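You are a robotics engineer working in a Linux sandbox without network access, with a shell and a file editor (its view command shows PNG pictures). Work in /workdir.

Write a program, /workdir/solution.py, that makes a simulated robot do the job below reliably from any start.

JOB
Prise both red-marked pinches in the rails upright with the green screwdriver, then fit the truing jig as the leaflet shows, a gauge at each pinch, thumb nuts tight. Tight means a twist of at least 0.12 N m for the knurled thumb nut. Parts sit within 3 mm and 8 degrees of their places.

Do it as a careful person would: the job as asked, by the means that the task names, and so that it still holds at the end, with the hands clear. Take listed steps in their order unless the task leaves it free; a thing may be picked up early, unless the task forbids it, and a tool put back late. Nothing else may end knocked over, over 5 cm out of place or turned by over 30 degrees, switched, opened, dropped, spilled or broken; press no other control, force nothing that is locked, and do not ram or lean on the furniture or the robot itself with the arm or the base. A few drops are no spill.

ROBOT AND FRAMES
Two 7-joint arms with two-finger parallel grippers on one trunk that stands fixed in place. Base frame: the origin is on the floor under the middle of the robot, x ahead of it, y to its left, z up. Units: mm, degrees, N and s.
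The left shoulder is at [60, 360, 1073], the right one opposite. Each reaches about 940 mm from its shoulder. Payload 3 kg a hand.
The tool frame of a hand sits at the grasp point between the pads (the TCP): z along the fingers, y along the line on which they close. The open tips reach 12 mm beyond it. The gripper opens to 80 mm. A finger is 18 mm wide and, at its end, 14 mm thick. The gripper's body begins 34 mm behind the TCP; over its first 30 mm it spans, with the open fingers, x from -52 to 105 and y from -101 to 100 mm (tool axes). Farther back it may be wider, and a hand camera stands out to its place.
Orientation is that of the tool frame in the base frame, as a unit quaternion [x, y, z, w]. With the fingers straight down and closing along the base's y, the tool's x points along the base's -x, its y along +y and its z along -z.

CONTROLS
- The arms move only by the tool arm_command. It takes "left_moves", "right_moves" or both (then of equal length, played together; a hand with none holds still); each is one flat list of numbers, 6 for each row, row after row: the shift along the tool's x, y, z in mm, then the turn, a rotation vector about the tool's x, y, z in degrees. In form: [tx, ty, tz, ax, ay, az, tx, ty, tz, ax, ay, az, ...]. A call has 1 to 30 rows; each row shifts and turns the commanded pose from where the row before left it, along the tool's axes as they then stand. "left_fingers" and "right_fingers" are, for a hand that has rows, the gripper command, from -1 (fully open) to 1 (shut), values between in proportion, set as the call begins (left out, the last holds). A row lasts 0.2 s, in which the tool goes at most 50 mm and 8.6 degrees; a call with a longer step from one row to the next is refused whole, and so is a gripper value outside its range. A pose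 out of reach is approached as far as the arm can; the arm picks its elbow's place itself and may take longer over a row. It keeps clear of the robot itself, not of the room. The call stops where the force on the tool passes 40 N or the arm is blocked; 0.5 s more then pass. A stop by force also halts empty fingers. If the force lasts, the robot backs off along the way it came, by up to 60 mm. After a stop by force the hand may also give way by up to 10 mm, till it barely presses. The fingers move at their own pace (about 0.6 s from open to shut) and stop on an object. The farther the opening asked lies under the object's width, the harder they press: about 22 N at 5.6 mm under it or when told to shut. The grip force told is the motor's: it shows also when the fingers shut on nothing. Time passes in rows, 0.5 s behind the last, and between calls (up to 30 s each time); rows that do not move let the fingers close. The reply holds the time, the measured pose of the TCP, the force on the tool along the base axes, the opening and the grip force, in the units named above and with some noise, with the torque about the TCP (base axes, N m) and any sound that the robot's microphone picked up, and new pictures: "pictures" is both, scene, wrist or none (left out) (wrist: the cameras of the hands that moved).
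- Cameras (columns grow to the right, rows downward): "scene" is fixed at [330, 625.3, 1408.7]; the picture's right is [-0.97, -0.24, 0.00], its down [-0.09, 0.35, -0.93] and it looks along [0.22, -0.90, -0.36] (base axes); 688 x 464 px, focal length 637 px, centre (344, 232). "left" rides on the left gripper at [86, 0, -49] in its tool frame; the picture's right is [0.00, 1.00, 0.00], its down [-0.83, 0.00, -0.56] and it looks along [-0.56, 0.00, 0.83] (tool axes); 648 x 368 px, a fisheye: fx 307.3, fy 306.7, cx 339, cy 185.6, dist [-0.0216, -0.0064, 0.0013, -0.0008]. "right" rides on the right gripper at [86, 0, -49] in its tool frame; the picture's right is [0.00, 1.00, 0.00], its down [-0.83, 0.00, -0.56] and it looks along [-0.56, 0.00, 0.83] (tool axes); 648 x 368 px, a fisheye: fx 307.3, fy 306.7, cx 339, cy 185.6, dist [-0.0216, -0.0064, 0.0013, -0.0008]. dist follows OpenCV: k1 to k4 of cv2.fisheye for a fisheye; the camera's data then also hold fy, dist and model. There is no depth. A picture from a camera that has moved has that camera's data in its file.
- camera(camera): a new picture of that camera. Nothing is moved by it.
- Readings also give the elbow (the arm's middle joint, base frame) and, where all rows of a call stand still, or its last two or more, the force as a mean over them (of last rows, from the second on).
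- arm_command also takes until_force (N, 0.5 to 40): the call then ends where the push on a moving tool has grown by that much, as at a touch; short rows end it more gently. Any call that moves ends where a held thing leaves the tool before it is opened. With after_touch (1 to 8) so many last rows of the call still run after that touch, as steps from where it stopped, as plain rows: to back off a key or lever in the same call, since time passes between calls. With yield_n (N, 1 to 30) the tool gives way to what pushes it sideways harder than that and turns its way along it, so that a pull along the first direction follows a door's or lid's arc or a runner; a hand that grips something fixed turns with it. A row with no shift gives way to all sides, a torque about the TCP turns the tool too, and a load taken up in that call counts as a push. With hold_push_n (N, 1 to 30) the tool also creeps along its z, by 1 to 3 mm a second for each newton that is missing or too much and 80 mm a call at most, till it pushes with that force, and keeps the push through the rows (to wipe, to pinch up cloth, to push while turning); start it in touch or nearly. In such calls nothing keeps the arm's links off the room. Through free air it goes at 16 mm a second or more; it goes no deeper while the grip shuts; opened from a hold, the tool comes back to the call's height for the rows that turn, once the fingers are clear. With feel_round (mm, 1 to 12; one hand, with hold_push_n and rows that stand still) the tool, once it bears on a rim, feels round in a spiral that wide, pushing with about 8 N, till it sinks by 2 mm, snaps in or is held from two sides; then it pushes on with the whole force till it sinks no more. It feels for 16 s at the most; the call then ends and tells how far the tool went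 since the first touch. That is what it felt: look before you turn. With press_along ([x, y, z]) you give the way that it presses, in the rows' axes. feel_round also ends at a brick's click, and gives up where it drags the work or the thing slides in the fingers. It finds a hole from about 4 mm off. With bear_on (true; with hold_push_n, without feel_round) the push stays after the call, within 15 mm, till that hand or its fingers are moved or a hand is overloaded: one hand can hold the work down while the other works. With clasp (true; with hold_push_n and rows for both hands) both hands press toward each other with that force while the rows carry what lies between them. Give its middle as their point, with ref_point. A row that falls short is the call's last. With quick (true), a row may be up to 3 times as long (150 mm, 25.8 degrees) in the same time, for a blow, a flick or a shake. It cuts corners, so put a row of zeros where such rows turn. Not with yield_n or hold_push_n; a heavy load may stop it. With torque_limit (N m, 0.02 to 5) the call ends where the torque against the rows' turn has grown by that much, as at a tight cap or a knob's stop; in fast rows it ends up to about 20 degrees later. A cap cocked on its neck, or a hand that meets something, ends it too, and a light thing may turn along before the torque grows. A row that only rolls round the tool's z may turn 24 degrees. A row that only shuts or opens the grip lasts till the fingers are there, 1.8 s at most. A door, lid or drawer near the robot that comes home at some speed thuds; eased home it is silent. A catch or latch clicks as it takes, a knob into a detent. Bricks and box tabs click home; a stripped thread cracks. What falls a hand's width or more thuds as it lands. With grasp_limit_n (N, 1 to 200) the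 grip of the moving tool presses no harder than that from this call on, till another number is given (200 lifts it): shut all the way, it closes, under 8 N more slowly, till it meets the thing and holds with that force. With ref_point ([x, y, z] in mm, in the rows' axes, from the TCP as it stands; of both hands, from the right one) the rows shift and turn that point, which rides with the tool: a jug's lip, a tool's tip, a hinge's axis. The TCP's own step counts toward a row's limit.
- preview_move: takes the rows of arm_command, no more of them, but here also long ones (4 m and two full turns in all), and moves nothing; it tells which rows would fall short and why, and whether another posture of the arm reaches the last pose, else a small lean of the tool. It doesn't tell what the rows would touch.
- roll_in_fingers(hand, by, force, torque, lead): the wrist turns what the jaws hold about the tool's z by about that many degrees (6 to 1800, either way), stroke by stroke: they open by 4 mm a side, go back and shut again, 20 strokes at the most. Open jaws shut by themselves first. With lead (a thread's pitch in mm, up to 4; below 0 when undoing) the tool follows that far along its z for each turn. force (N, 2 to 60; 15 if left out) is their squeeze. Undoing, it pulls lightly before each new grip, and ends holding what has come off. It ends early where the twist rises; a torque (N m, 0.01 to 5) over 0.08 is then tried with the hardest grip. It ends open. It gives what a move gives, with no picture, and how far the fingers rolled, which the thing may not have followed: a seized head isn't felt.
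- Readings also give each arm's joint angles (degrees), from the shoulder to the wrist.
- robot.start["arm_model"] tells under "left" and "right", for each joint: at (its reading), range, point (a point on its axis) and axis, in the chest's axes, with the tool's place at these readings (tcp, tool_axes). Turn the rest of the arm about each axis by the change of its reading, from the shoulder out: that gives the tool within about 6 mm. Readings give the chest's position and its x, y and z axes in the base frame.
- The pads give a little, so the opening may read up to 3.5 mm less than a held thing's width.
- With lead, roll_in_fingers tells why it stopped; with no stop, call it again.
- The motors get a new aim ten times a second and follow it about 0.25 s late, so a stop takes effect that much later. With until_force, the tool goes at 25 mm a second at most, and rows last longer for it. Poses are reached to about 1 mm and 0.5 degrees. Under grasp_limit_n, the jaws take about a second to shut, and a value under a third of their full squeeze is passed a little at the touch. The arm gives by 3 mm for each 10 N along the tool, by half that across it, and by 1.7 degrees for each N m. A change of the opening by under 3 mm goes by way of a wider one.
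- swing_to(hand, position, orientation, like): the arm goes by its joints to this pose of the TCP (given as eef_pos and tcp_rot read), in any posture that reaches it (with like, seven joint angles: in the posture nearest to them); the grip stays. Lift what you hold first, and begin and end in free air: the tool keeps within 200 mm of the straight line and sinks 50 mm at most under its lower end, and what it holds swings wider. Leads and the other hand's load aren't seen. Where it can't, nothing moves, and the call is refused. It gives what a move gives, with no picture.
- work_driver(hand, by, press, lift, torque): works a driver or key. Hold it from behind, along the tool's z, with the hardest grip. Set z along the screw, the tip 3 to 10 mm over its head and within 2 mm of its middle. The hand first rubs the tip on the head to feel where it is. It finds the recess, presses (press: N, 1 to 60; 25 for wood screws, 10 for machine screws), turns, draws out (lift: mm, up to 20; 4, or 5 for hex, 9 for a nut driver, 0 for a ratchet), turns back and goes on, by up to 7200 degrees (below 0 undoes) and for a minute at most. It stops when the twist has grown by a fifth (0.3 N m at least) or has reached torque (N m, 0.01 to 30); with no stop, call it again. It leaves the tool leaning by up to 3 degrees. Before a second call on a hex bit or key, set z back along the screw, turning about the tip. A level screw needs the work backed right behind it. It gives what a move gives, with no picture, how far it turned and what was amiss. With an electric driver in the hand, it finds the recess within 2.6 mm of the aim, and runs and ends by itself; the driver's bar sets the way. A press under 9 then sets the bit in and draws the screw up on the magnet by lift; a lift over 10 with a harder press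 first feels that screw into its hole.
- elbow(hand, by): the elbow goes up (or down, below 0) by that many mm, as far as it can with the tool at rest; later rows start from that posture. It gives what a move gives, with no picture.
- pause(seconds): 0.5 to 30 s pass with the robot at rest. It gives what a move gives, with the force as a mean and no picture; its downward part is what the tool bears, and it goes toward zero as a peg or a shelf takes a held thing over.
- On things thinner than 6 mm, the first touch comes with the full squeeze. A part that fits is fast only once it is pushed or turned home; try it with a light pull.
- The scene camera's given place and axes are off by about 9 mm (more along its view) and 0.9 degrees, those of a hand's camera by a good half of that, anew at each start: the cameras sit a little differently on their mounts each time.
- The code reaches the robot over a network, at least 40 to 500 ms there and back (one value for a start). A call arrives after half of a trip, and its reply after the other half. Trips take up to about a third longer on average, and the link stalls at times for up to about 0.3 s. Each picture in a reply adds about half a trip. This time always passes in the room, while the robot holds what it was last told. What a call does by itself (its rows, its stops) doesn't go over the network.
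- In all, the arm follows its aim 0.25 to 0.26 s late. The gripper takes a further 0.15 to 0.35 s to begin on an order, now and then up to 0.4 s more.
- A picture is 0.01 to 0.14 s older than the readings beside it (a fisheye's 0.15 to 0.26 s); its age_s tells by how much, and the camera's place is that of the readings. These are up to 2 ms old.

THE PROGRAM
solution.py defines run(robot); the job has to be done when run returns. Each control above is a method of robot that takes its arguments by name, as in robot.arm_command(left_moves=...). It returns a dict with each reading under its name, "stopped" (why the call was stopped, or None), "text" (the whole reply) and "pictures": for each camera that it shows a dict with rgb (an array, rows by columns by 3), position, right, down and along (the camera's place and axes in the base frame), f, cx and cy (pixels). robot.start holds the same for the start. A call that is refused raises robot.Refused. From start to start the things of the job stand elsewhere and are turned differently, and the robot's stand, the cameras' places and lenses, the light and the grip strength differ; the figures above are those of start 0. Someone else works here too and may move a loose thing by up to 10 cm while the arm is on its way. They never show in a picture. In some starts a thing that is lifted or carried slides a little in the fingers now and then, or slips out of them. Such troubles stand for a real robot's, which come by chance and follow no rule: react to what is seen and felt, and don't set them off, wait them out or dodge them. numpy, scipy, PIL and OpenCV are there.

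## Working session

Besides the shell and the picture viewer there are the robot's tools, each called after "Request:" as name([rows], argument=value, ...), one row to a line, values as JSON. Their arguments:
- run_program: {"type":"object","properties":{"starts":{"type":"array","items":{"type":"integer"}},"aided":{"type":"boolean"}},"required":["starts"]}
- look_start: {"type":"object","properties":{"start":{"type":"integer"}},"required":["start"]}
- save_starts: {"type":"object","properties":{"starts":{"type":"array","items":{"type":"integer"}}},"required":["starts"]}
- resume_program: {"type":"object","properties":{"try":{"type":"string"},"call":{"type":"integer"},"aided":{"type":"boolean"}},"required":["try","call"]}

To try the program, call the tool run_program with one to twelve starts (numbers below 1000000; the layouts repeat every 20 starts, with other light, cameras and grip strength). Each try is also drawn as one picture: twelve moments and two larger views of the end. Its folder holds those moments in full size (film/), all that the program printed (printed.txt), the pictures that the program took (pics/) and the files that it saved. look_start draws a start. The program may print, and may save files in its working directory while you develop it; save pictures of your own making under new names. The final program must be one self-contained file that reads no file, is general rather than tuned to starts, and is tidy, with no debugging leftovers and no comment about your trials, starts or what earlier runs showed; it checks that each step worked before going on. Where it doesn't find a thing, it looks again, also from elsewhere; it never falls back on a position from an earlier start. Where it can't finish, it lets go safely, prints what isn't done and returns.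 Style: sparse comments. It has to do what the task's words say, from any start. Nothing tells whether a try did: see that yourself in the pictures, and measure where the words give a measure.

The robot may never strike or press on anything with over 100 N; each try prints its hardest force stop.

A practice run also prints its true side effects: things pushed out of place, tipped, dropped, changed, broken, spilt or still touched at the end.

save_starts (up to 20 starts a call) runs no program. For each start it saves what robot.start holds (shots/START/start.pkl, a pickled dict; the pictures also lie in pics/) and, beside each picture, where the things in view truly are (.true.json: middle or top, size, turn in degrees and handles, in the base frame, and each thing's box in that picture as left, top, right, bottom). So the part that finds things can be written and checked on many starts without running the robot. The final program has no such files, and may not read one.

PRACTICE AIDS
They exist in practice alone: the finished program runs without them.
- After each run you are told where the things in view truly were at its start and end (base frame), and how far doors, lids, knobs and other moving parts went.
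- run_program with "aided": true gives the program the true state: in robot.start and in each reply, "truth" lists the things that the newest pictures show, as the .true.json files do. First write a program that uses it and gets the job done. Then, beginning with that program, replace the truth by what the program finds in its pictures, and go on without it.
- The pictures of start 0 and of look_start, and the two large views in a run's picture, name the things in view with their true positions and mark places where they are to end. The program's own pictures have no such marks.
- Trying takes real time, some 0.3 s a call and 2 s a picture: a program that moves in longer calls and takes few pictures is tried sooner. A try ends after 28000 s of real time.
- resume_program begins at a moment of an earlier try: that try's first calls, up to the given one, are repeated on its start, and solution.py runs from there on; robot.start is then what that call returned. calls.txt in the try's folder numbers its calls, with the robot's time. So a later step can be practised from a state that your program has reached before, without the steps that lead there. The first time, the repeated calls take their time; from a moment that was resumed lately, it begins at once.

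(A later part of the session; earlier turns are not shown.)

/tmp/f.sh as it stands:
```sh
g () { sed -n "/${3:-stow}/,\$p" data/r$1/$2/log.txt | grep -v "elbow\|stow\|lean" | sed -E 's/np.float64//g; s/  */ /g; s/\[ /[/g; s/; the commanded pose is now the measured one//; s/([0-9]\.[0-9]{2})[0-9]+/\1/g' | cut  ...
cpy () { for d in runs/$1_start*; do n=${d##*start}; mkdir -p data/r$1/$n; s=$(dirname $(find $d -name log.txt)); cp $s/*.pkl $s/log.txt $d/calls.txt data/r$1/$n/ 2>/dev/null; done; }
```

Request:
run_program(starts=[201,209,210,211,212,213,214,215,216,219], aided=false)

```text
start 201: the program ran to its end; ended at 1544 s after 812 calls; force stops 0; side effects: none; picture: runs/031_start201/film.png
truly, at the start (base frame, mm): groove gauge middle [564.0, -209.0, 979.0], turned -89.0 degrees; groove gauge middle [565.0, -279.0, 979.0], turned -89.0 degrees; spacer middle [459.0, -58.0, 964.0], turned -67.0 degrees; spacer middle [447.0, -7.0, 964.0], turned -162.0 degrees; ball roller middle [402.0, -287.0, 980.0], turned -96.0 degrees; ball roller middle [587.0, -334.0, 970.0], turned 27.0 degrees; spacer middle [461.0, -124.0, 964.0], turned 109.0 degrees; spacer middle [429.0, -335.0, 964.0], turned 109.0 degrees; roller bridge middle [441.0, 111.0, 964.0], turned 169.0 degrees; knurled thumb nut middle [548.0, -155.0, 971.0], turned -171.0 degrees; knurled thumb nut middle [525.0, -280.0, 986.0], turned -89.0 degrees; green flat screwdriver middle [570.0, 225.0, 1070.0], turned 47.0 degrees; near pinched rail middle [538.0, 85.0, 982.0], turned to 18.0 degrees (shut -2.0, open 24.0); jig leaflet middle [734.0, -9.0, 1093.0], turned -91.0 degrees; far pinched rail middle [542.0, -85.0, 982.0], turned to 18.0 degrees (shut -2.0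, open 24.0); jig parts board middle [503.0, -245.0, 972.0], turned -89.0 degrees
truly, at the end (base frame, mm): groove gauge middle [540.0, 85.0, 990.0], turned -90.0 degrees; groove gauge middle [540.0, -84.0, 990.0], turned -90.0 degrees; spacer middle [517.0, 0.0, 976.0], turned -172.0 degrees; ball roller middle [517.0, 0.0, 985.0], turned -107.0 degrees; ball roller middle [563.0, 0.0, 985.0], turned -15.0 degrees; spacer middle [517.0, 0.0, 995.0], turned 111.0 degrees; spacer middle [563.0, 0.0, 995.0], turned -179.0 degrees; roller bridge middle [539.0, 0.0, 1004.0], turned 90.0 degrees; knurled thumb nut middle [517.0, 0.0, 1016.0], turned 170.0 degrees; knurled thumb nut middle [563.0, 0.0, 1016.0], turned -157.0 degrees; green flat screwdriver middle [569.0, 225.0, 1070.0], turned -30.0 degrees; jig parts board middle [503.0, -245.0, 972.0], turned -89.0 degrees
truly, parts that move: near pinched rail turns from -2 (shut) to 24 (open) degrees: 18 at the start, -0.9 to 18 on the way, -0.9 at the end; far pinched rail turns from -2 (shut) to 24 (open) degrees: 18 at the start, -0.8 to 18 on the way, -0.8 at the end; top tool cabinet drawer slides from 0 (shut) to 375 (open) mm: 0 at the start, 0 to 0 on the way, 0 at the end; vice jaw slides from 0 (shut) to 80 (open) mm: 0 at the start, 0 to 0 on the way, 0 at the end; bottom left small parts cabinet drawer slides from 0 (shut) to 125 (open) mm: 0 at the start, 0 to 0 on the way, 0 at the end; vice screw bar turns from 0 (shut) to 200 (open) degrees: 0 at the start, 0 to 0 on the way, 0 at the end; second tool cabinet drawer slides from 0 (shut) to 375 (open) mm: 0 at the start, 0 to 0 on the way, 0 at the end; bottom right small parts cabinet drawer slides from 0 (shut) to 125 (open) mm: 0 at the start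, 0 to 0 on the way, 0 at the end
Done: both pinches are upright and the jig is fitted.

start 209: the program ran to its end; ended at 1698 s after 765 calls; force stops 1, the hardest at 40 N; side effects: none; picture: runs/031_start209/film.png
truly, at the start (base frame, mm): groove gauge middle [580.0, -203.0, 979.0], turned -90.0 degrees; groove gauge middle [735.0, -276.0, 973.0], turned -166.0 degrees; spacer middle [603.0, -156.0, 964.0], turned -164.0 degrees; spacer middle [510.0, 46.0, 976.0], turned 84.0 degrees; ball roller middle [423.0, 52.0, 965.0], turned 61.0 degrees; ball roller middle [430.0, -93.0, 965.0], turned -87.0 degrees; spacer middle [417.0, -157.0, 964.0], turned -126.0 degrees; spacer middle [613.0, -76.0, 964.0], turned -24.0 degrees; roller bridge middle [459.0, 104.0, 964.0], turned 105.0 degrees; knurled thumb nut middle [517.0, -157.0, 967.0], turned 31.0 degrees; knurled thumb nut middle [554.0, -326.0, 967.0], turned 97.0 degrees; green flat screwdriver middle [570.0, 225.0, 1070.0], turned 47.0 degrees; jig leaflet middle [735.0, -20.0, 1093.0], turned -90.0 degrees; near pinched rail middle [538.0, 85.0, 982.0], turned to 18.0 degrees (shut -2.0, open 24.0); far pinched rail middle [542.0, -85.0, 982.0], turned to 18.0 degrees (shut -2.0, open 24.0); jig parts board middle [518.0, -238.0, 972.0], turned -90.0 degrees
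truly, at the end (base frame, mm): groove gauge middle [540.0, 85.0, 990.0], turned -90.0 degrees; groove gauge middle [540.0, -86.0, 990.0], turned 90.0 degrees; spacer middle [517.0, 0.0, 995.0], turned -171.0 degrees; spacer middle [517.0, 0.0, 976.0], turned 55.0 degrees; ball roller middle [517.0, 0.0, 985.0], turned 46.0 degrees; ball roller middle [563.0, 0.0, 985.0], turned -86.0 degrees; spacer middle [563.0, 0.0, 995.0], turned -126.0 degrees; roller bridge middle [540.0, 0.0, 1004.0], turned 90.0 degrees; knurled thumb nut middle [517.0, 0.0, 1016.0], turned 91.0 degrees; knurled thumb nut middle [563.0, 0.0, 1016.0], turned 82.0 degrees; green flat screwdriver middle [570.0, 224.0, 1070.0], turned 29.0 degrees; jig parts board middle [517.0, -238.0, 972.0], turned -90.0 degrees
truly, parts that move: near pinched rail turns from -2 (shut) to 24 (open) degrees: 18 at the start, -1.2 to 18 on the way, -1.2 at the end; far pinched rail turns from -2 (shut) to 24 (open) degrees: 18 at the start, -1.5 to 18 on the way, -1.5 at the end; top tool cabinet drawer slides from 0 (shut) to 375 (open) mm: 0 at the start, 0 to 0 on the way, 0 at the end; vice jaw slides from 0 (shut) to 80 (open) mm: 0 at the start, 0 to 0 on the way, 0 at the end; bottom left small parts cabinet drawer slides from 0 (shut) to 125 (open) mm: 0 at the start, 0 to 0 on the way, 0 at the end; second tool cabinet drawer slides from 0 (shut) to 375 (open) mm: 0 at the start, 0 to 0 on the way, 0 at the end; vice screw bar turns from 0 (shut) to 200 (open) degrees: 0 at the start, 0 to 0 on the way, 0 at the end; middle right small parts cabinet drawer slides from 0 (shut) to 125 (open) mm: 0 at the start, 0 to 0 on the way, 0 at the end
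Done: both pinches are upright and the jig is fitted.

start 210: the program ran to its end; ended at 1945 s after 803 calls; force stops 0; side effects: none; picture: runs/031_start210/film.png
truly, at the start (base frame, mm): groove gauge middle [590.0, -206.0, 979.0], turned -93.0 degrees; groove gauge middle [586.0, -276.0, 979.0], turned -93.0 degrees; spacer middle [429.0, -205.0, 964.0], turned -55.0 degrees; spacer middle [653.0, -266.0, 964.0], turned -12.0 degrees; ball roller middle [471.0, -110.0, 965.0], turned -28.0 degrees; ball roller middle [597.0, -87.0, 972.0], turned 9.0 degrees; spacer middle [565.0, -27.0, 976.0], turned -92.0 degrees; spacer middle [610.0, -332.0, 964.0], turned 19.0 degrees; roller bridge middle [445.0, -11.0, 964.0], turned -170.0 degrees; knurled thumb nut middle [517.0, -232.0, 986.0], turned -135.0 degrees; knurled thumb nut middle [550.0, -319.0, 967.0], turned -106.0 degrees; green flat screwdriver middle [570.0, 225.0, 1070.0], turned 47.0 degrees; jig parts board middle [526.0, -238.0, 972.0], turned -93.0 degrees; near pinched rail middle [538.0, 85.0, 982.0], turned to 18.0 degrees (shut -2.0, open 24.0); jig leaflet middle [735.0, -20.0, 1093.0], turned -90.0 degrees
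truly, at the end (base frame, mm): groove gauge middle [540.0, 85.0, 990.0], turned -90.0 degrees; groove gauge middle [540.0, -86.0, 990.0], turned -90.0 degrees; spacer middle [517.0, 0.0, 995.0], turned 1.0 degrees; ball roller middle [517.0, 0.0, 985.0], turned -44.0 degrees; ball roller middle [563.0, 0.0, 985.0], turned 53.0 degrees; spacer middle [517.0, 0.0, 976.0], turned -64.0 degrees; spacer middle [563.0, 0.0, 995.0], turned -29.0 degrees; roller bridge middle [540.0, -1.0, 1004.0], turned -90.0 degrees; knurled thumb nut middle [517.0, 0.0, 1016.0], turned -102.0 degrees; knurled thumb nut middle [563.0, 0.0, 1016.0], turned -64.0 degrees; green flat screwdriver middle [571.0, 225.0, 1070.0], turned 58.0 degrees; jig parts board middle [526.0, -237.0, 972.0], turned -93.0 degrees
truly, parts that move: near pinched rail turns from -2 (shut) to 24 (open) degrees: 18 at the start, -1 to 18 on the way, -1 at the end; far pinched rail turns from -2 (shut) to 24 (open) degrees: 18 at the start, -1.1 to 18 on the way, -1.1 at the end; top tool cabinet drawer slides from 0 (shut) to 375 (open) mm: 0 at the start, 0 to 0 on the way, 0 at the end; vice jaw slides from 0 (shut) to 80 (open) mm: 0 at the start, 0 to 0 on the way, 0 at the end; second tool cabinet drawer slides from 0 (shut) to 375 (open) mm: 0 at the start, 0 to 0 on the way, 0 at the end; bottom left small parts cabinet drawer slides from 0 (shut) to 125 (open) mm: 0 at the start, 0 to 0 on the way, 0 at the end; bottom right small parts cabinet drawer slides from 0 (shut) to 125 (open) mm: 0 at the start, 0 to 0 on the way, 0 at the end; vice screw bar turns from 0 (shut) to 200 (open) degrees: 0 at the start, 0 to 0 on the way, 0 at the end
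Done: both pinches are upright and the jig is fitted.

start 211: the program ran to its end; ended at 2321 s after 952 calls; force stops 2, the hardest at 40 N; side effects: none; picture: runs/031_start211/film.png
truly, at the start (base frame, mm): groove gauge middle [580.0, -253.0, 979.0], turned -90.0 degrees; groove gauge middle [580.0, -323.0, 979.0], turned -90.0 degrees; spacer middle [506.0, -152.0, 976.0], turned -139.0 degrees; spacer middle [509.0, 23.0, 976.0], turned -165.0 degrees; ball roller middle [430.0, 12.0, 965.0], turned 9.0 degrees; ball roller middle [654.0, -350.0, 965.0], turned 155.0 degrees; spacer middle [571.0, -142.0, 976.0], turned -102.0 degrees; spacer middle [422.0, -195.0, 964.0], turned -66.0 degrees; roller bridge middle [453.0, 63.0, 964.0], turned 122.0 degrees; knurled thumb nut middle [424.0, -236.0, 971.0], turned 96.0 degrees; knurled thumb nut middle [469.0, -383.0, 971.0], turned 1.0 degrees; green flat screwdriver middle [570.0, 175.0, 1070.0], turned 47.0 degrees; near pinched rail middle [538.0, 35.0, 982.0], turned to 18.0 degrees (shut -2.0, open 24.0); far pinched rail middle [542.0, -135.0, 982.0], turned to 18.0 degrees (shut -2.0, open 24.0); jig leaflet middle [735.0, -70.0, 1093.0], turned -90.0 degrees; jig parts board middle [518.0, -288.0, 972.0], turned -90.0 degrees
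truly, at the end (base frame, mm): groove gauge middle [540.0, 35.0, 990.0], turned -90.0 degrees; groove gauge middle [540.0, -135.0, 990.0], turned -90.0 degrees; spacer middle [517.0, -50.0, 976.0], turned -133.0 degrees; ball roller middle [517.0, -50.0, 985.0], turned -20.0 degrees; ball roller middle [563.0, -50.0, 985.0], turned -131.0 degrees; spacer middle [517.0, -50.0, 995.0], turned -104.0 degrees; spacer middle [563.0, -50.0, 995.0], turned -68.0 degrees; roller bridge middle [540.0, -50.0, 1004.0], turned 90.0 degrees; knurled thumb nut middle [517.0, -50.0, 1016.0], turned 68.0 degrees; knurled thumb nut middle [563.0, -50.0, 1016.0], turned 64.0 degrees; green flat screwdriver middle [570.0, 175.0, 1070.0], turned 13.0 degrees; vice jaw middle [308.0, 550.0, 970.0], slid to 0.0 (shut 0.0, open 80.0); jig parts board middle [518.0, -288.0, 972.0], turned -90.0 degrees
truly, parts that move: near pinched rail turns from -2 (shut) to 24 (open) degrees: 18 at the start, -1.3 to 18 on the way, -1.3 at the end; far pinched rail turns from -2 (shut) to 24 (open) degrees: 18 at the start, -1 to 18 on the way, -1 at the end; top tool cabinet drawer slides from 0 (shut) to 375 (open) mm: 0 at the start, 0 to 0 on the way, 0 at the end; vice jaw slides from 0 (shut) to 80 (open) mm: 0 at the start, 0 to 0 on the way, 0 at the end; vice screw bar turns from 0 (shut) to 200 (open) degrees: 0 at the start, 0 to 0 on the way, 0 at the end; second tool cabinet drawer slides from 0 (shut) to 375 (open) mm: 0 at the start, 0 to 0 on the way, 0 at the end; bottom right small parts cabinet drawer slides from 0 (shut) to 125 (open) mm: 0 at the start, 0 to 0 on the way, 0 at the end; bottom left small parts cabinet drawer slides from 0 (shut) to 125 (open) mm: 0 at the start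, 0 to 0 on the way, 0 at the end
Done: both pinches are upright and the jig is fitted.

start 212: the program ran to its end; ended at 1619 s after 870 calls; force stops 0; side effects: none; picture: runs/031_start212/film.png
truly, at the start (base frame, mm): groove gauge middle [570.0, -195.0, 979.0], turned -91.0 degrees; groove gauge middle [654.0, -270.0, 973.0], turned 104.0 degrees; spacer middle [658.0, -329.0, 964.0], turned -160.0 degrees; spacer middle [584.0, -332.0, 964.0], turned -72.0 degrees; ball roller middle [411.0, -225.0, 977.0], turned 92.0 degrees; ball roller middle [478.0, -75.0, 965.0], turned 42.0 degrees; spacer middle [473.0, -281.0, 983.0], turned -16.0 degrees; spacer middle [413.0, -120.0, 964.0], turned -161.0 degrees; roller bridge middle [434.0, 64.0, 964.0], turned -13.0 degrees; knurled thumb nut middle [523.0, -149.0, 977.0], turned 166.0 degrees; knurled thumb nut middle [550.0, -342.0, 972.0], turned 169.0 degrees; green flat screwdriver middle [570.0, 225.0, 1070.0], turned 47.0 degrees; near pinched rail middle [538.0, 85.0, 982.0], turned to 18.0 degrees (shut -2.0, open 24.0); far pinched rail middle [542.0, -85.0, 982.0], turned to 18.0 degrees (shut -2.0, open 24.0); jig parts board middle [507.0, -229.0, 972.0], turned -91.0 degrees; jig leaflet middle [735.0, -20.0, 1093.0], turned -90.0 degrees
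truly, at the end (base frame, mm): groove gauge middle [540.0, 84.0, 990.0], turned -90.0 degrees; groove gauge middle [540.0, -85.0, 990.0], turned 90.0 degrees; spacer middle [563.0, 0.0, 995.0], turned -116.0 degrees; spacer middle [517.0, 0.0, 995.0], turned -103.0 degrees; ball roller middle [563.0, 0.0, 985.0], turned 15.0 degrees; ball roller middle [517.0, 0.0, 985.0], turned 40.0 degrees; roller bridge middle [540.0, -1.0, 1004.0], turned -90.0 degrees; knurled thumb nut middle [517.0, 0.0, 1016.0], turned -117.0 degrees; knurled thumb nut middle [563.0, 0.0, 1016.0], turned 111.0 degrees; green flat screwdriver middle [570.0, 224.0, 1070.0], turned 53.0 degrees; jig parts board middle [507.0, -229.0, 972.0], turned -91.0 degrees
truly, parts that move: near pinched rail turns from -2 (shut) to 24 (open) degrees: 18 at the start, -1.1 to 18 on the way, -1.1 at the end; far pinched rail turns from -2 (shut) to 24 (open) degrees: 18 at the start, -1 to 18 on the way, -1 at the end; top tool cabinet drawer slides from 0 (shut) to 375 (open) mm: 0 at the start, 0 to 0 on the way, 0 at the end; vice jaw slides from 0 (shut) to 80 (open) mm: 0 at the start, 0 to 0 on the way, 0 at the end; vice screw bar turns from 0 (shut) to 200 (open) degrees: 0 at the start, 0 to 0 on the way, 0 at the end; second tool cabinet drawer slides from 0 (shut) to 375 (open) mm: 0 at the start, 0 to 0 on the way, 0 at the end; bottom right small parts cabinet drawer slides from 0 (shut) to 125 (open) mm: 0 at the start, 0 to 0 on the way, 0 at the end
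Done: both pinches are upright and the jig is fitted.

start 213: the program ran to its end; ended at 1691 s after 726 calls; force stops 0; side effects: none; picture: runs/031_start213/film.png
truly, at the start (base frame, mm): groove gauge middle [606.0, -227.0, 973.0], turned -81.0 degrees; groove gauge middle [580.0, -373.0, 979.0], turned -90.0 degrees; spacer middle [520.0, -203.0, 978.0], turned -7.0 degrees; spacer middle [409.0, -68.0, 964.0], turned -56.0 degrees; ball roller middle [624.0, -370.0, 965.0], turned 74.0 degrees; ball roller middle [580.0, -80.0, 977.0], turned -159.0 degrees; spacer middle [450.0, -82.0, 964.0], turned -177.0 degrees; spacer middle [465.0, -424.0, 964.0], turned 14.0 degrees; roller bridge middle [487.0, 97.0, 964.0], turned -4.0 degrees; knurled thumb nut middle [516.0, -255.0, 967.0], turned 144.0 degrees; knurled thumb nut middle [478.0, -372.0, 986.0], turned 116.0 degrees; green flat screwdriver middle [570.0, 125.0, 1070.0], turned 47.0 degrees; near pinched rail middle [538.0, -15.0, 982.0], turned to 18.0 degrees (shut -2.0, open 24.0); jig leaflet middle [735.0, -120.0, 1093.0], turned -90.0 degrees; far pinched rail middle [542.0, -185.0, 982.0], turned to 18.0 degrees (shut -2.0, open 24.0); jig parts board middle [518.0, -338.0, 972.0], turned -90.0 degrees
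truly, at the end (base frame, mm): groove gauge middle [540.0, -15.0, 990.0], turned -90.0 degrees; groove gauge middle [540.0, -185.0, 990.0], turned -90.0 degrees; spacer middle [517.0, -100.0, 995.0], turned -66.0 degrees; ball roller middle [563.0, -100.0, 985.0], turned 75.0 degrees; ball roller middle [517.0, -100.0, 985.0], turned -141.0 degrees; spacer middle [517.0, -100.0, 976.0], turned -148.0 degrees; spacer middle [563.0, -100.0, 995.0], turned -47.0 degrees; roller bridge middle [540.0, -100.0, 1004.0], turned -90.0 degrees; knurled thumb nut middle [517.0, -100.0, 1016.0], turned -171.0 degrees; knurled thumb nut middle [563.0, -100.0, 1016.0], turned -40.0 degrees; vice jaw middle [308.0, 500.0, 970.0], slid to 0.0 (shut 0.0, open 80.0); jig parts board middle [518.0, -338.0, 972.0], turned -90.0 degrees; green flat screwdriver middle [569.0, 126.0, 1070.0], turned 34.0 degrees
truly, parts that move: near pinched rail turns from -2 (shut) to 24 (open) degrees: 18 at the start, -0.9 to 18 on the way, -0.9 at the end; far pinched rail turns from -2 (shut) to 24 (open) degrees: 18 at the start, -1.5 to 18 on the way, -1.5 at the end; top tool cabinet drawer slides from 0 (shut) to 375 (open) mm: 0 at the start, 0 to 0 on the way, 0 at the end; vice jaw slides from 0 (shut) to 80 (open) mm: 0 at the start, 0 to 0 on the way, 0 at the end; vice screw bar turns from 0 (shut) to 200 (open) degrees: 0 at the start, 0 to 0 on the way, 0 at the end; second tool cabinet drawer slides from 0 (shut) to 375 (open) mm: 0 at the start, 0 to 0 on the way, 0 at the end
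Done: both pinches are upright and the jig is fitted.

start 214: the program ran to its end; ended at 1929 s after 1006 calls; force stops 1, the hardest at 40 N; side effects: none; picture: runs/031_start214/film.png
truly, at the start (base frame, mm): groove gauge middle [566.0, -154.0, 968.0], turned 125.0 degrees; groove gauge middle [562.0, -326.0, 973.0], turned -56.0 degrees; spacer middle [564.0, -13.0, 964.0], turned 92.0 degrees; spacer middle [602.0, -275.0, 964.0], turned -69.0 degrees; ball roller middle [374.0, -113.0, 965.0], turned -16.0 degrees; ball roller middle [365.0, -221.0, 970.0], turned -18.0 degrees; spacer middle [459.0, -92.0, 976.0], turned 165.0 degrees; spacer middle [507.0, 15.0, 978.0], turned -108.0 degrees; roller bridge middle [373.0, 121.0, 964.0], turned 6.0 degrees; knurled thumb nut middle [450.0, -174.0, 986.0], turned -73.0 degrees; knurled thumb nut middle [502.0, -335.0, 967.0], turned -25.0 degrees; green flat screwdriver middle [520.0, 225.0, 1070.0], turned 47.0 degrees; near pinched rail middle [488.0, 85.0, 982.0], turned to 18.0 degrees (shut -2.0, open 24.0); jig parts board middle [468.0, -238.0, 972.0], turned -90.0 degrees; jig leaflet middle [685.0, -20.0, 1093.0], turned -90.0 degrees; far pinched rail middle [492.0, -85.0, 982.0], turned to 18.0 degrees (shut -2.0, open 24.0)
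truly, at the end (base frame, mm): groove gauge middle [490.0, -86.0, 990.0], turned 90.0 degrees; groove gauge middle [490.0, 84.0, 990.0], turned -90.0 degrees; spacer middle [513.0, -1.0, 995.0], turned -83.0 degrees; ball roller middle [468.0, 0.0, 985.0], turned -2.0 degrees; ball roller middle [513.0, 0.0, 985.0], turned 15.0 degrees; spacer middle [467.0, 0.0, 995.0], turned 162.0 degrees; roller bridge middle [490.0, -1.0, 1004.0], turned -90.0 degrees; knurled thumb nut middle [467.0, 0.0, 1016.0], turned -16.0 degrees; knurled thumb nut middle [513.0, 0.0, 1016.0], turned 32.0 degrees; green flat screwdriver middle [520.0, 224.0, 1070.0], turned 54.0 degrees; jig parts board middle [468.0, -238.0, 972.0], turned -90.0 degrees
truly, parts that move: near pinched rail turns from -2 (shut) to 24 (open) degrees: 18 at the start, -1.5 to 18 on the way, -1.5 at the end; far pinched rail turns from -2 (shut) to 24 (open) degrees: 18 at the start, -1.2 to 18 on the way, -1.2 at the end; top tool cabinet drawer slides from 0 (shut) to 375 (open) mm: 0 at the start, 0 to 0 on the way, 0 at the end; second tool cabinet drawer slides from 0 (shut) to 375 (open) mm: 0 at the start, 0 to 0 on the way, 0 at the end; bottom left small parts cabinet drawer slides from 0 (shut) to 125 (open) mm: 0 at the start, 0 to 0 on the way, 0 at the end; vice jaw slides from 0 (shut) to 80 (open) mm: 0 at the start, 0 to 0 on the way, 0 at the end; bottom right small parts cabinet drawer slides from 0 (shut) to 125 (open) mm: 0 at the start, 0 to 0 on the way, 0 at the end; middle left small parts cabinet drawer slides from 0 (shut) to 125 (open) mm: 0 at the start, 0 to 0 on the way, 0 at the end
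Done: both pinches are upright and the jig is fitted.

start 215: the program ran to its end; ended at 2704 s after 1353 calls; force stops 1, the hardest at 40 N; side effects: none; picture: runs/031_start215/film.png
truly, at the start (base frame, mm): groove gauge middle [554.0, -185.0, 973.0], turned 52.0 degrees; groove gauge middle [644.0, -315.0, 973.0], turned -24.0 degrees; spacer middle [568.0, -311.0, 964.0], turned -178.0 degrees; spacer middle [423.0, -132.0, 964.0], turned -85.0 degrees; ball roller middle [428.0, -183.0, 971.0], turned 41.0 degrees; ball roller middle [366.0, -79.0, 965.0], turned -170.0 degrees; spacer middle [367.0, -148.0, 964.0], turned 159.0 degrees; spacer middle [388.0, -24.0, 964.0], turned -155.0 degrees; roller bridge middle [430.0, 163.0, 964.0], turned 19.0 degrees; knurled thumb nut middle [439.0, -296.0, 986.0], turned 156.0 degrees; knurled thumb nut middle [477.0, -334.0, 986.0], turned -96.0 degrees; green flat screwdriver middle [520.0, 175.0, 1070.0], turned 47.0 degrees; jig parts board middle [459.0, -297.0, 972.0], turned -96.0 degrees; near pinched rail middle [488.0, 35.0, 982.0], turned to 18.0 degrees (shut -2.0, open 24.0); jig leaflet middle [685.0, -70.0, 1093.0], turned -90.0 degrees; far pinched rail middle [492.0, -135.0, 982.0], turned to 18.0 degrees (shut -2.0, open 24.0)
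truly, at the end (base frame, mm): groove gauge middle [490.0, 35.0, 990.0], turned -90.0 degrees; groove gauge middle [490.0, -134.0, 990.0], turned 90.0 degrees; spacer middle [513.0, -50.0, 995.0], turned -37.0 degrees; ball roller middle [513.0, -50.0, 985.0], turned -148.0 degrees; ball roller middle [467.0, -50.0, 985.0], turned -166.0 degrees; spacer middle [467.0, -50.0, 995.0], turned 158.0 degrees; spacer middle [467.0, -50.0, 976.0], turned -168.0 degrees; roller bridge middle [490.0, -49.0, 1004.0], turned -90.0 degrees; knurled thumb nut middle [467.0, -50.0, 1016.0], turned -161.0 degrees; knurled thumb nut middle [513.0, -50.0, 1016.0], turned -137.0 degrees; green flat screwdriver middle [519.0, 175.0, 1070.0], turned 32.0 degrees; jig parts board middle [459.0, -297.0, 972.0], turned -96.0 degrees; vice jaw middle [258.0, 550.0, 970.0], slid to 0.0 (shut 0.0, open 80.0); vice screw bar middle [183.0, 550.0, 946.0], turned to 0.0 degrees (shut 0.0, open 200.0)
truly, parts that move: near pinched rail turns from -2 (shut) to 24 (open) degrees: 18 at the start, -1.3 to 18 on the way, -1.3 at the end; far pinched rail turns from -2 (shut) to 24 (open) degrees: 18 at the start, -1.5 to 18 on the way, -1.5 at the end; top tool cabinet drawer slides from 0 (shut) to 375 (open) mm: 0 at the start, 0 to 0 on the way, 0 at the end; second tool cabinet drawer slides from 0 (shut) to 375 (open) mm: 0 at the start, 0 to 0 on the way, 0 at the end; vice jaw slides from 0 (shut) to 80 (open) mm: 0 at the start, 0 to 0 on the way, 0 at the end; bottom right small parts cabinet drawer slides from 0 (shut) to 125 (open) mm: 0 at the start, 0 to 0 on the way, 0 at the end; bottom left small parts cabinet drawer slides from 0 (shut) to 125 (open) mm: 0 at the start, 0 to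 0 on the way, 0 at the end; vice screw bar turns from 0 (shut) to 200 (open) degrees: 0 at the start, 0 to 0 on the way, 0 at the end
Done: both pinches are upright and the jig is fitted.

start 216: the program ran to its end; ended at 1347 s after 686 calls; force stops 0; side effects: none; picture: runs/031_start216/film.png
truly, at the start (base frame, mm): groove gauge middle [580.0, -203.0, 979.0], turned -90.0 degrees; groove gauge middle [634.0, -321.0, 973.0], turned -121.0 degrees; spacer middle [599.0, -264.0, 983.0], turned 87.0 degrees; spacer middle [415.0, -206.0, 964.0], turned -69.0 degrees; ball roller middle [581.0, -133.0, 977.0], turned -168.0 degrees; ball roller middle [436.0, -105.0, 965.0], turned -113.0 degrees; spacer middle [563.0, 63.0, 976.0], turned 156.0 degrees; spacer middle [523.0, -153.0, 964.0], turned -166.0 degrees; roller bridge middle [476.0, 284.0, 964.0], turned -77.0 degrees; knurled thumb nut middle [547.0, -246.0, 986.0], turned -97.0 degrees; knurled thumb nut middle [564.0, -328.0, 967.0], turned -133.0 degrees; green flat screwdriver middle [570.0, 225.0, 1070.0], turned 47.0 degrees; near pinched rail middle [538.0, 85.0, 982.0], turned to 18.0 degrees (shut -2.0, open 24.0); jig parts board middle [518.0, -238.0, 972.0], turned -90.0 degrees; jig leaflet middle [737.0, -36.0, 1093.0], turned -90.0 degrees; far pinched rail middle [542.0, -85.0, 982.0], turned to 18.0 degrees (shut -2.0, open 24.0)
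truly, at the end (base frame, mm): groove gauge middle [540.0, 85.0, 990.0], turned -90.0 degrees; groove gauge middle [540.0, -85.0, 990.0], turned -90.0 degrees; spacer middle [563.0, 0.0, 995.0], turned 102.0 degrees; spacer middle [517.0, 0.0, 995.0], turned -68.0 degrees; ball roller middle [563.0, -1.0, 985.0], turned -124.0 degrees; ball roller middle [517.0, 0.0, 985.0], turned -83.0 degrees; spacer middle [517.0, 0.0, 976.0], turned -173.0 degrees; roller bridge middle [540.0, -1.0, 1004.0], turned -90.0 degrees; knurled thumb nut middle [517.0, 0.0, 1016.0], turned -107.0 degrees; knurled thumb nut middle [563.0, 0.0, 1016.0], turned -73.0 degrees; green flat screwdriver middle [570.0, 224.0, 1070.0], turned 73.0 degrees; jig parts board middle [518.0, -238.0, 972.0], turned -90.0 degrees
truly, parts that move: near pinched rail turns from -2 (shut) to 24 (open) degrees: 18 at the start, -1.3 to 18 on the way, -1.3 at the end; far pinched rail turns from -2 (shut) to 24 (open) degrees: 18 at the start, -1.3 to 18 on the way, -1.3 at the end; top tool cabinet drawer slides from 0 (shut) to 375 (open) mm: 0 at the start, 0 to 0 on the way, 0 at the end; vice jaw slides from 0 (shut) to 80 (open) mm: 0 at the start, 0 to 0 on the way, 0 at the end; second tool cabinet drawer slides from 0 (shut) to 375 (open) mm: 0 at the start, 0 to 0 on the way, 0 at the end; bottom left small parts cabinet drawer slides from 0 (shut) to 125 (open) mm: 0 at the start, 0 to 0 on the way, 0 at the end; vice screw bar turns from 0 (shut) to 200 (open) degrees: 0 at the start, 0 to 0 on the way, 0 at the end; bottom right small parts cabinet drawer slides from 0 (shut) to 125 (open) mm: 0 at the start, 0 to 0 on the way, 0 at the end
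Done: both pinches are upright and the jig is fitted.

start 219: the program ran to its end; ended at 1775 s after 824 calls; force stops 0; side effects: none; picture: runs/031_start219/film.png
truly, at the start (base frame, mm): groove gauge middle [530.0, -253.0, 979.0], turned -90.0 degrees; groove gauge middle [530.0, -382.0, 973.0], turned -67.0 degrees; spacer middle [564.0, -240.0, 964.0], turned 76.0 degrees; spacer middle [425.0, -112.0, 964.0], turned 154.0 degrees; ball roller middle [481.0, -196.0, 978.0], turned -171.0 degrees; ball roller middle [385.0, -118.0, 965.0], turned 54.0 degrees; spacer middle [596.0, -338.0, 964.0], turned 27.0 degrees; spacer middle [465.0, -71.0, 976.0], turned -134.0 degrees; roller bridge middle [409.0, 157.0, 964.0], turned 8.0 degrees; knurled thumb nut middle [447.0, -299.0, 986.0], turned 9.0 degrees; knurled thumb nut middle [366.0, -344.0, 967.0], turned 13.0 degrees; green flat screwdriver middle [520.0, 175.0, 1070.0], turned 47.0 degrees; near pinched rail middle [488.0, 35.0, 982.0], turned to 18.0 degrees (shut -2.0, open 24.0); jig leaflet middle [687.0, -56.0, 1093.0], turned -90.0 degrees; jig parts board middle [468.0, -288.0, 972.0], turned -90.0 degrees; far pinched rail middle [492.0, -135.0, 982.0], turned to 18.0 degrees (shut -2.0, open 24.0)
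truly, at the end (base frame, mm): groove gauge middle [490.0, 36.0, 990.0], turned -90.0 degrees; groove gauge middle [490.0, -136.0, 990.0], turned -90.0 degrees; spacer middle [467.0, -50.0, 995.0], turned 75.0 degrees; spacer middle [467.0, -50.0, 976.0], turned 155.0 degrees; ball roller middle [467.0, -50.0, 985.0], turned -90.0 degrees; ball roller middle [513.0, -50.0, 985.0], turned -13.0 degrees; spacer middle [513.0, -50.0, 995.0], turned 28.0 degrees; roller bridge middle [490.0, -50.0, 1004.0], turned -90.0 degrees; knurled thumb nut middle [467.0, -50.0, 1016.0], turned 85.0 degrees; knurled thumb nut middle [513.0, -50.0, 1016.0], turned 16.0 degrees; green flat screwdriver middle [520.0, 176.0, 1070.0], turned 25.0 degrees; jig parts board middle [468.0, -288.0, 972.0], turned -90.0 degrees; vice jaw middle [258.0, 550.0, 970.0], slid to 0.0 (shut 0.0, open 80.0); vice screw bar middle [183.0, 550.0, 946.0], turned to 0.0 degrees (shut 0.0, open 200.0)
truly, parts that move: near pinched rail turns from -2 (shut) to 24 (open) degrees: 18 at the start, -1.5 to 18 on the way, -1.5 at the end; far pinched rail turns from -2 (shut) to 24 (open) degrees: 18 at the start, -0.9 to 18 on the way, -0.9 at the end; top tool cabinet drawer slides from 0 (shut) to 375 (open) mm: 0 at the start, 0 to 0 on the way, 0 at the end; second tool cabinet drawer slides from 0 (shut) to 375 (open) mm: 0 at the start, 0 to 0 on the way, 0 at the end; vice jaw slides from 0 (shut) to 80 (open) mm: 0 at the start, 0 to 0 on the way, 0 at the end; vice screw bar turns from 0 (shut) to 200 (open) degrees: 0 at the start, 0 to 0 on the way, 0 at the end; bottom right small parts cabinet drawer slides from 0 (shut) to 125 (open) mm: 0 at the start, 0 to 0 on the way, 0 at the end
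Done: both pinches are upright and the jig is fitted.
```

```bash
cd /workdir; . /tmp/f.sh; cpy 031; for n in 201 209 210 211 212 213 214 215 216 219; do echo "== $n $(tail -1 data/r031/$n/log.txt)"; grep -E "!!|let go|lost it|Traceback|refused|pick failed|no grasp|twist" data/r031/$n/log.txt | sed -E 's/np.float64//g; s/  */ /g; s/\[ /[/g; s/; the commanded pose is now the measured one//; s/stopped in row//' | cut -c1-170; done
```

```text
== 201 1544 end: real 1744 s, cpu 135 s, 138 pictures
1217 twist [4 0 4 15 13 15 17 1 10 8 10 10 7 6 0 2 3 -7 10 11 17 22] 22.0 [2.5 4.5 -0.3]
1436 twist [1 0 8 3 10 5 8 14 17 11 15 22 17 12 19 8 10 9 13 4 4 -1] 22.1 [-0.4 -0.6 2.2]
== 209 1697 end: real 1843 s, cpu 191 s, 140 pictures
 790 !! right  10 (right hand): the force on the tool passed its limit at 40 N (the readings are from after th [562.7 -0.2 985.8] [12. 18.5 25.6 109.1 -10. 54.3 42.5]
 931 no grasp 
1316 roll [0.4 0.4 -0.9] -4.5 34.1 the twist at the wrist rose to the torque asked for 1036.0
1407 twist [10 10 4 4 3 6 13 21 26] 27.2 [-0.4 -0.8 0.2]
1645 twist [1 7 0 5 5 4 12 15 15 20 17 22 26] 26.9 [-0.1 -2.6 -3. ]
== 210 1945 end: real 2042 s, cpu 179 s, 141 pictures
 496 !! right  14 (right hand): the arm was blocked [334.8 -361.9 1285. ] [27.2 -50.6 -14.6 127.9 -11.2 101.1 15.2]
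1597 twist [1 -3 -2 2 0 2 5 -1 1 1 5 3 2 2 -6 1 -2 2 0 -3 -3 -2] 31.9 [-2.5 -1.9 1.6]
1602 roll [0. -0.3 0.7] -66.9 33.1 the twist at the wrist rose to the torque asked for 265.0
1660 twist [2 4 -1 2 3 -1 1 31 34] 31.8 [-1.3 1.8 0. ]
1886 twist [23 17] 31.7 [-1. -5.3 1. ]
== 211 2321 end: real 2626 s, cpu 460 s, 162 pictures
 665 !! right  4 (right hand): the force on the tool passed its limit at 40 N (the readings are from after the [517.5 -50.2 985.8] [41.1 6.5 -7.1 123.8 1.2 49.7 -146.7]
1380 twist [5 0 -1 3 6 -1 3 -2 1 -1 3 23 23] 23.2 [-1. -0.6 -0.9]
1680 pick failed -0.1 15.0
1721 !! right  1 (right hand): the force on the tool passed its limit at 40 N (the readings are from after the [449.6 -36. 980.7] [10.3 0.4 33.3 132.8 -20.4 48.9 -165.8]
1721 pick failed 0.0 14.9
2219 twist [-1 -6 -3 8 3 5 6 -3 0 5 2 -2 -1 1 -5 -1 -1 -1 -1 1 4 5] 23.1 [-0.6 -0.3 -3. ]
2225 roll [-0. 0.1 -1.7] -72.9 32.8 the twist at the wrist rose to the torque asked for 320.0
2279 twist [5 -1 5 4 8 19 25] 23.2 [0. 0. -0.6]
== 212 1618 end: real 1924 s, cpu 166 s, 159 pictures
1217 twist [2 -2 -2 -1 -3 -1 -2 2 -3 2 -2 -1 2 -1 -2 5 2 -3 2 0 -4 0] 28.8 [-0.5 0.2 -0.7]
1221 roll [-0.2 1.1 -0.7] -65.2 33.8 the twist at the wrist rose to the torque asked for 204.0
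1273 twist [13 13 5 6 15 17 22 33] 29.3 [-0.3 -1.7 -0.6]
1533 twist [4 1 1 -3 0 -3 3 3 -2 4 0 1 1 -1 0 -3 0 -3 1 3 5 1] 29.4 [-0.2 -0.1 0. ]
1537 roll [-0.3 0.4 -0.4] -84.8 34.3 the twist at the wrist rose to the torque asked for 119.0
1571 twist [27 20] 28.8 [-0.7 3. 0.2]
== 213 1690 end: real 1933 s, cpu 162 s, 127 pictures
1266 roll [-0.1 -0.4 0.5] -23.1 33.6 the twist at the wrist rose to the torque asked for 1036.0
1350 twist [1 4 11 19 26] 27.0 [0.3 0.3 0.7]
1570 twist [3 -1 -1 4 1 -1 -3 -1 -3 -3 -4 -7 -1 1 -2 -1 0 -4 1 -4 -1 5] 26.9 [-0.8 -0.2 -0.3]
1575 roll [-0.6 0. -1.2] 25.1 33.1 the twist at the wrist rose to the torque asked for 681.0
1654 twist [24 21] 27.4 [0.2 -0.2 0.6]
== 214 1929 end: real 2185 s, cpu 228 s, 148 pictures
 819 no grasp 
 955 !! right  4 (right hand): the force on the tool passed its limit at 40 N (the readings are from after the [467. -0.4 985.8] [28.2 5.4 13.4 125.3 -1.7 49.8 42.7]
1647 twist [-2 2 2 1 1 1 -1 3 6 1 7 6 2 4 -2 1 1 -3 -3 -4 1 10] 20.4 [0.1 0.9 -0.2]
1652 roll [0.2 0.1 0.1] 44.8 34.0 the twist at the wrist rose to the torque asked for 2.0
1679 twist [14 7 11 7 8 5 4 18 24] 21.2 [-1.6 2.8 0.5]
1797 roll [-0.4 0.3 -1.8] 55.6 33.0 the twist at the wrist rose to the torque asked for 1082.0
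1886 twist [8 7 1 5 2 9 19 25] 21.0 [0.2 -0.2 -0.7]
== 215 2703 end: real 2903 s, cpu 403 s, 276 pictures
 433 !! right  8 (right hand): the held thing left the tool [498.1 -109.3 1069.9] [18.9 -9.7 15.8 131.6 -21. 54.3 -92.9]
 433 lost it
 521 !! right  7 (right hand): the held thing left the tool [619.5 -285.4 1109.2] [9.5 -3.3 -6.4 120. 21.2 55.6 -71.8]
 521 lost it
 576 !! right  26 (right hand): the held thing left the tool [389.3 37.7 1013.2] [25.5 -8.8 25.5 144. 3.8 24.3 3.3]
 576 lost it
 972 pick failed 25.3 28.4
 991 pick failed 25.2 28.4
1388 !! right  10 (right hand): the force on the tool passed its limit at 40 N (the readings are from after th [466.6 -49.9 985.8] [13.3 0.1 23.9 132. 0.9 47.8 -143.3]
1598 !! right  11 (right hand): the held thing left the tool [511.5 -50.3 1048.5] [14.7 1.5 19.9 120.3 -0.7 58.5 35.3]
1598 lost it
1759 !! right  11 (right hand): the held thing left the tool [512.9 -48.2 1046.6] [9.4 2.2 25.5 119.7 -1.6 58.9 35.6]
1759 lost it
2319 twist [0 -1 -3 2 1 1 1 1 -1 1 -1 4 1 3 3 0 0 3 1 2 -1 4] 42.7 [-0.5 0.6 -0.3]
2324 roll [0.4 0.1 -0.3] 6.0 34.0 the twist at the wrist rose to the torque asked for 278.0
2376 twist [20 9 3 9 17 21 31] 43.4 [0.2 -1.4 -0.6]
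2419 !! right  7 (right hand): the held thing left the tool [495.1 -180.9 1044.5] [11.5 -11.8 10.6 135.8 2.3 55.8 -2.5]
2419 lost it
2668 twist [4 7 8 12 15 12 15 21 23] 43.1 [1.4 0.1 0.8]
== 216 1346 end: real 1629 s, cpu 122 s, 118 pictures
1041 twist [1 3 4 1 0 3 0 2 -1 4 2 4 1 3 6 3 2 2 1 1 1 -1] 20.9 [1.5 1. -1.1]
1046 roll [0.3 -0. -0.1] -73.4 33.9 the twist at the wrist rose to the torque asked for 119.0
1080 twist [18 21 20] 20.9 [-0.7 -0.3 -0.7]
1300 twist [18 20 14 15 11 15 8 7 4 6 -1 1 9 13 25 22] 21.0 [0.6 0.5 -0.1]
== 219 1775 end: real 2080 s, cpu 303 s, 147 pictures
1285 twist [-1 4 2 3 0 3 2 1 6 -2 0 1 0 1 -2 2 1 2 3 1 1 0] 32.4 [0.5 3.3 0.5]
1290 roll [0.4 0.3 -0.9] -32.5 33.0 the twist at the wrist rose to the torque asked for 182.0
1327 twist [17 16 26] 32.0 [-0.1 -1.1 0. ]
1658 roll [0.2 -0.6 -1. ] -84.8 33.2 the twist at the wrist rose to the torque asked for 1015.0
1741 twist [25 38] 32.4 [-0.3 -0.3 0.7]
```

```bash
cd /workdir; c() { sed -E 's/np.float64//g; s/  */ /g; s/\[ /[/g; s/; the commanded pose is now the measured one//; s/stopped in row//; s/([0-9]\.[0-9]{2})[0-9]+/\1/g' | cut -c1-170; }; awk '$1>=1400 && $1<=2100' data/r031/211/log.txt | grep -v elbow | c; echo; awk '$1>=400 && $1<=1130' data/r031/215/log.txt | grep -v elbow| c; echo; awk '$1>=480 && $1<=520' data/r031/210/log.txt | c
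```

```text
1412 inspect thumb nut right [-70.2 -332.8 -1. ] 90 0.35 
1412 grasp right 7.5 [20. 0.2 0. 90.5] [0. 0. 5.] 33.94 False
1422 hover 0.05 [-0.3 0.4 0. ]
1437 picked 0.5 20.9 [0.1 0. 5.6] 
1450 set down [-97.4 40.4 -0.9] 45 25 [0.1 0.3 -0.3]
1469 inspect thumb nut right [-95.4 40.7 -4.5] 0 0.49 
1469 grasp right 0.9 [0. 0. 0. 195.] [-0. -0. 6.7] 33.94 True
1478 hover 0.48 [-0.5 -0. 0. ]
1491 picked 0.0 21.3 [-1.2 0. 6.7] 
1495 load 0.3 [1.6 -0. -0. ] 
1499 down 10.1 of 11.0 [0.3 0.2]
1515 feel -1.5 [-0. -0.4]
1556 set down [-97.4 -55.8 -5.7] 0 0 [-0. 0.1 -1.3]
1568 inspect thumb nut right [-98.2 -55.3 -4.5] 0 0.52 
1568 grasp right 27.8 [10. -17.3 0. 30. ] [0. 0. 8.4] 33.97 False
1594 hover 0.52 [1.3 0. 0. ]
1609 picked -0.3 21.3 [-0. -0. 8.] 
1637 set down [-97.5 -8.4 1.3] 45 65 [-0.1 -0.5 0.2]
1653 inspect thumb nut right [-88.4 11.7 -1. ] 90 0.05 
1653 grasp right 12.3 [6. -8. 0. 216.7] [-0. 0. 5.] 33.94 False
1664 hover 0.04 [-1. 0.1 0. ]
1680 pick failed -0.1 15.0
1699 inspect thumb nut right [-89.2 12.2 -1. ] 90 0.08 
1699 grasp right 15.0 [-11. -10.2 0. 223.1] [-0. -0. 9.3] 27.97 False
1712 hover 0.14 [-1.6 -1. 0. ]
1721 !! right  1 (right hand): the force on the tool passed its limit at 40 N (the readings are from after the [449.6 -36. 980.7] [10.3 0.4 33.3 132.8 -20.4 48.9 -165.8]
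1721 pick failed 0.0 14.9
1740 inspect thumb nut right [-85.4 9.5 -1. ] 90 0.23 
1740 grasp right 8.4 [-22. -20.4 0. 132.8] [-0. 0. 6.1] 33.94 False
1748 hover 0.45 [0.1 -0. 0. ]
1764 picked -0.9 20.9 [0.6 0. 5.3] 
1776 set down [-97.6 16.6 0.6] 26 34 [-0.1 0.5 0.2]
1794 inspect thumb nut right [-104.1 16.8 -4.5] 0 0.53 
1794 grasp right 1.4 [0. 0. 0. 0.] [0. -0. 6.7] 33.94 True
1805 hover 0.56 [0.6 -0.4 0. ]
1819 picked -1.4 21.0 [-0.6 -0. 5.3] 
1824 load 0.28 [1. -0. -0.] 
1837 down 0.5 of 11.0 [-0.2 -0.2]
1878 set down [-97.3 -31.4 -4.1] 0 0 [0.2 0.5 0.4]
1891 inspect thumb nut right [-97.2 -30.9 -4.5] 0 0.53 
1891 grasp right 27.3 [10. -17.3 0. 30. ] [0. -0. 8.4] 33.97 False
1914 hover 0.49 [0.3 -0.2 0. ]
1928 picked -0.4 21.4 [0.1 -0. 8. ] 
1956 set down [-97.5 -55.9 0.7] 45 66 [-0. -0.1 -0.4]
1972 inspect thumb nut right [-103.2 -49.9 -1.1] 89 0.26 
1972 grasp right 11.8 [10.7 -10.5 0. 135.5] [0. 0. 9.3] 27.96 False
1982 hover 0.04 [-0.5 -0.1 0. ]
1995 picked 0.0 20.5 [-0.3 0. 9.3] 
2004 set down [-97.3 -8.3 0.4] 45 44 [0.2 -0.4 -0.5]
2020 inspect thumb nut right [-99.2 3. -4.5] 0 0.53 
2020 grasp right 1.4 [0. 0. 0. 0.] [0. 0. 6.7] 33.96 True
2031 hover 0.58 [1. -0.6 0. ]
2044 picked -0.4 21.5 [0. -0. 6.3] 
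2048 load 0.28 [1.3 -0. 0. ] 
2053 down 8.4 of 11.0 [-0.1 -0.2]
2053 roll [0.1 -0.1 2.2] 94.2 34.4 None 990.0

 408 inspect gauge right [63.8 -135. 8. ] 0 0.49 
 408 grasp right 6.2 [-12.4 -15.7 0. 141.8] [-0. 0. 5.] 52.0 False
 415 hover 0.71 [0.2 -0.3 0. ]
 428 picked 1.2 39.6 [-0.4 -0. 6.2] 
 433 !! right  8 (right hand): the held thing left the tool [498.1 -109.3 1069.9] [18.9 -9.7 15.8 131.6 -21. 54.3 -92.9]
 433 lost it
 442 search gauge 3 [] 
 466 search gauge 9 [] 
 485 sits gauge -0.39 [2.8 -0.5 1. ] 2.1 
 494 inspect gauge right [153.7 -265.4 8. ] 0 0.7 
 494 grasp right 7.2 [18.3 -8.1 0. 66.2] [0. -0. 5.] 51.99 False
 504 hover 0.53 [0.2 0.1 0. ]
 516 picked 0.4 39.5 [-1. -0. 5.5] 
 521 !! right  7 (right hand): the held thing left the tool [619.5 -285.4 1109.2] [9.5 -3.3 -6.4 120. 21.2 55.6 -71.8]
 521 lost it
 534 search gauge 3 [(array([154.2, -264.2, 8. ]), 0.41), (array([103.6, -149.3, 15.6]), 0.3)] 
 545 inspect gauge right [154.1 -264.1 8. ] 0 0.41 
 545 grasp right 7.6 [18. -8.7 0. 64.2] [0. 0. 5.] 52.0 False
 554 hover 0.52 [0.5 -0.1 0. ]
 567 picked 1.0 39.8 [0.2 0. 6.1] 
 576 !! right  26 (right hand): the held thing left the tool [389.3 37.7 1013.2] [25.5 -8.8 25.5 144. 3.8 24.3 3.3]
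 576 lost it
 590 search gauge 3 [(array([-82.7, 104.8, -5. ]), 0.25)] 
 612 inspect gauge right [-82.1 105.1 -5. ] 0 0.22 
 612 grasp right 29.6 [-32.2 -23.7 0. 126.3] [-10. 0. 5.] 27.99 False
 637 hover 0.44 [-0.6 -0.4 0. ]
 649 picked 0.5 5.5 [-9. -0. 5.6] 
 659 set down [-97.4 93.9 16. ] 24 64 [0.2 0.8 7. ]
 677 inspect gauge right [-98.1 85.9 8. ] 0 -0.21 
 677 forget 
 690 search gauge 3 [] 
 724 search gauge 9 [] 
 737 sits gauge -0.35 [5.7 -0.5 -1.8] 1.3 
 751 inspect gauge right [113.8 -162.6 8. ] 0 -0.36 
 751 forget 
 764 search gauge 3 [(array([70.2, -147.9, -4. ]), 0.34)] 
 777 inspect gauge right [70.2 -148. -4. ] 90 0.34 
 777 grasp right 29.8 [-10.5 -17. 0. 148.5] [-0. -6.5 8.5] 33.00 False
 790 hover 0.5 [0.3 -0.2 0. ]
 803 picked 0.7 26.5 [-0.1 -0. 9.2] 
 822 set down [24.8 -251.5 24.8] 0 90 [0.1 0. 3.4]
 837 inspect gauge right [30.7 -254.4 15. ] 90 0.26 
 837 grasp right 24.8 [0. 0. 0. 136.] [0. 0. 6.2] 45.99 False
 847 hover 0.22 [-0.6 0.2 0. ]
 865 picked 1.3 39.9 [-0.1 -0. 7.5] 
 877 set down [26.2 -271.3 15.2] 0 90 [-0. 0.5 0.2]
 892 inspect gauge right [26.3 -271. 15. ] 90 0.22 
 892 grasp right 11.1 [0.2 35. 0. 179.7] [2. 0. 8.4] 52.00 False
 901 hover 0.24 [-2.5 -0.1 0. ]
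 913 inspect gauge right [26.3 -271.2 15. ] 90 0.23 
 913 grasp right 11.2 [0.4 35. 0. 179.4] [2. -0. 8.4] 51.99 False
 922 hover 0.27 [-1.6 -0.3 0. ]
 935 picked 0.5 39.9 [1.7 0. 9. ] 
 945 set down [-84.1 75.4 35.2] 55 0 [1.6 -0.9 27.2]
 961 inspect gauge right [-83.3 75.1 8. ] 0 0.5 
 961 grasp right 1.1 [0. 0. 0. 89.5] [0. 0. 7.2] 28.0 True
 969 hover 0.21 [-0.4 0.2 0. ]
 972 pick failed 25.3 28.4
 981 inspect gauge right [-83.2 75. 8. ] 0 0.42 
 981 grasp right 2.3 [0. 0. 0. 89.8] [10. -0. 7.2] 28.00 True
 988 hover 0.3 [0.2 0.1 0. ]
 991 pick failed 25.2 28.4
1000 inspect gauge right [-83. 75. 8.] 0 0.45 
1000 grasp right 2.3 [0. 0. 0. 90.1] [-10. -0. 7.2] 28.0 True
1007 hover 0.22 [-0.4 -0. 0. ]
1020 picked -0.5 15.9 [-10.2 0. 6.8] 
1022 load 0.03 [-0. -0. -0.] 
1033 down 0.6 of 13.0 [0. -0.5]
1043 sits gauge 0.53 [-0.2 -0. -0.5] 2.0 

 487 set down [-97.2 76.8 8. ] 0 0 [0.3 0.7 -0. ]
 496 !! right  14 (right hand): the arm was blocked [334.8 -361.9 1285. ] [27.2 -50.6 -14.6 127.9 -11.2 101.1 15.2]
 496 no route right [-210.1 -380. 327.7] [0. 0. 0. 0.] 0 [27.2 -50.6 -14.6 127.9 -11.2 101.1 15.2]
 496 elbow right [-102.6 -467.1 1335.2] [-109.2 -435.2 1339.6] [19.8 -49.3 -10.9 128.1 -8.1 100.2 10.9] None
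 500 unwind right [-7.1 -47.3 1.4 125.6 1.2 101.8 -5.9]
 504 elbow left [-106.6 297.2 1346.8] [-109.8 298.6 1348.6] [-17.2 -47.5 7. 124.7 5. 103. -11.3] None
 510 elbow left [47.9 294.9 1392.8] [63. 324. 1399.1] [5.8 -12. 24.8 132.2 6.3 59.8 26.8] None
 516 inspect gauge left [-97. 77.1 8. ] 0 0.49 
 516 grasp left 1.3 [0. 0. 0. -89.7] [0. 0. 7.2] 28.0 True
```

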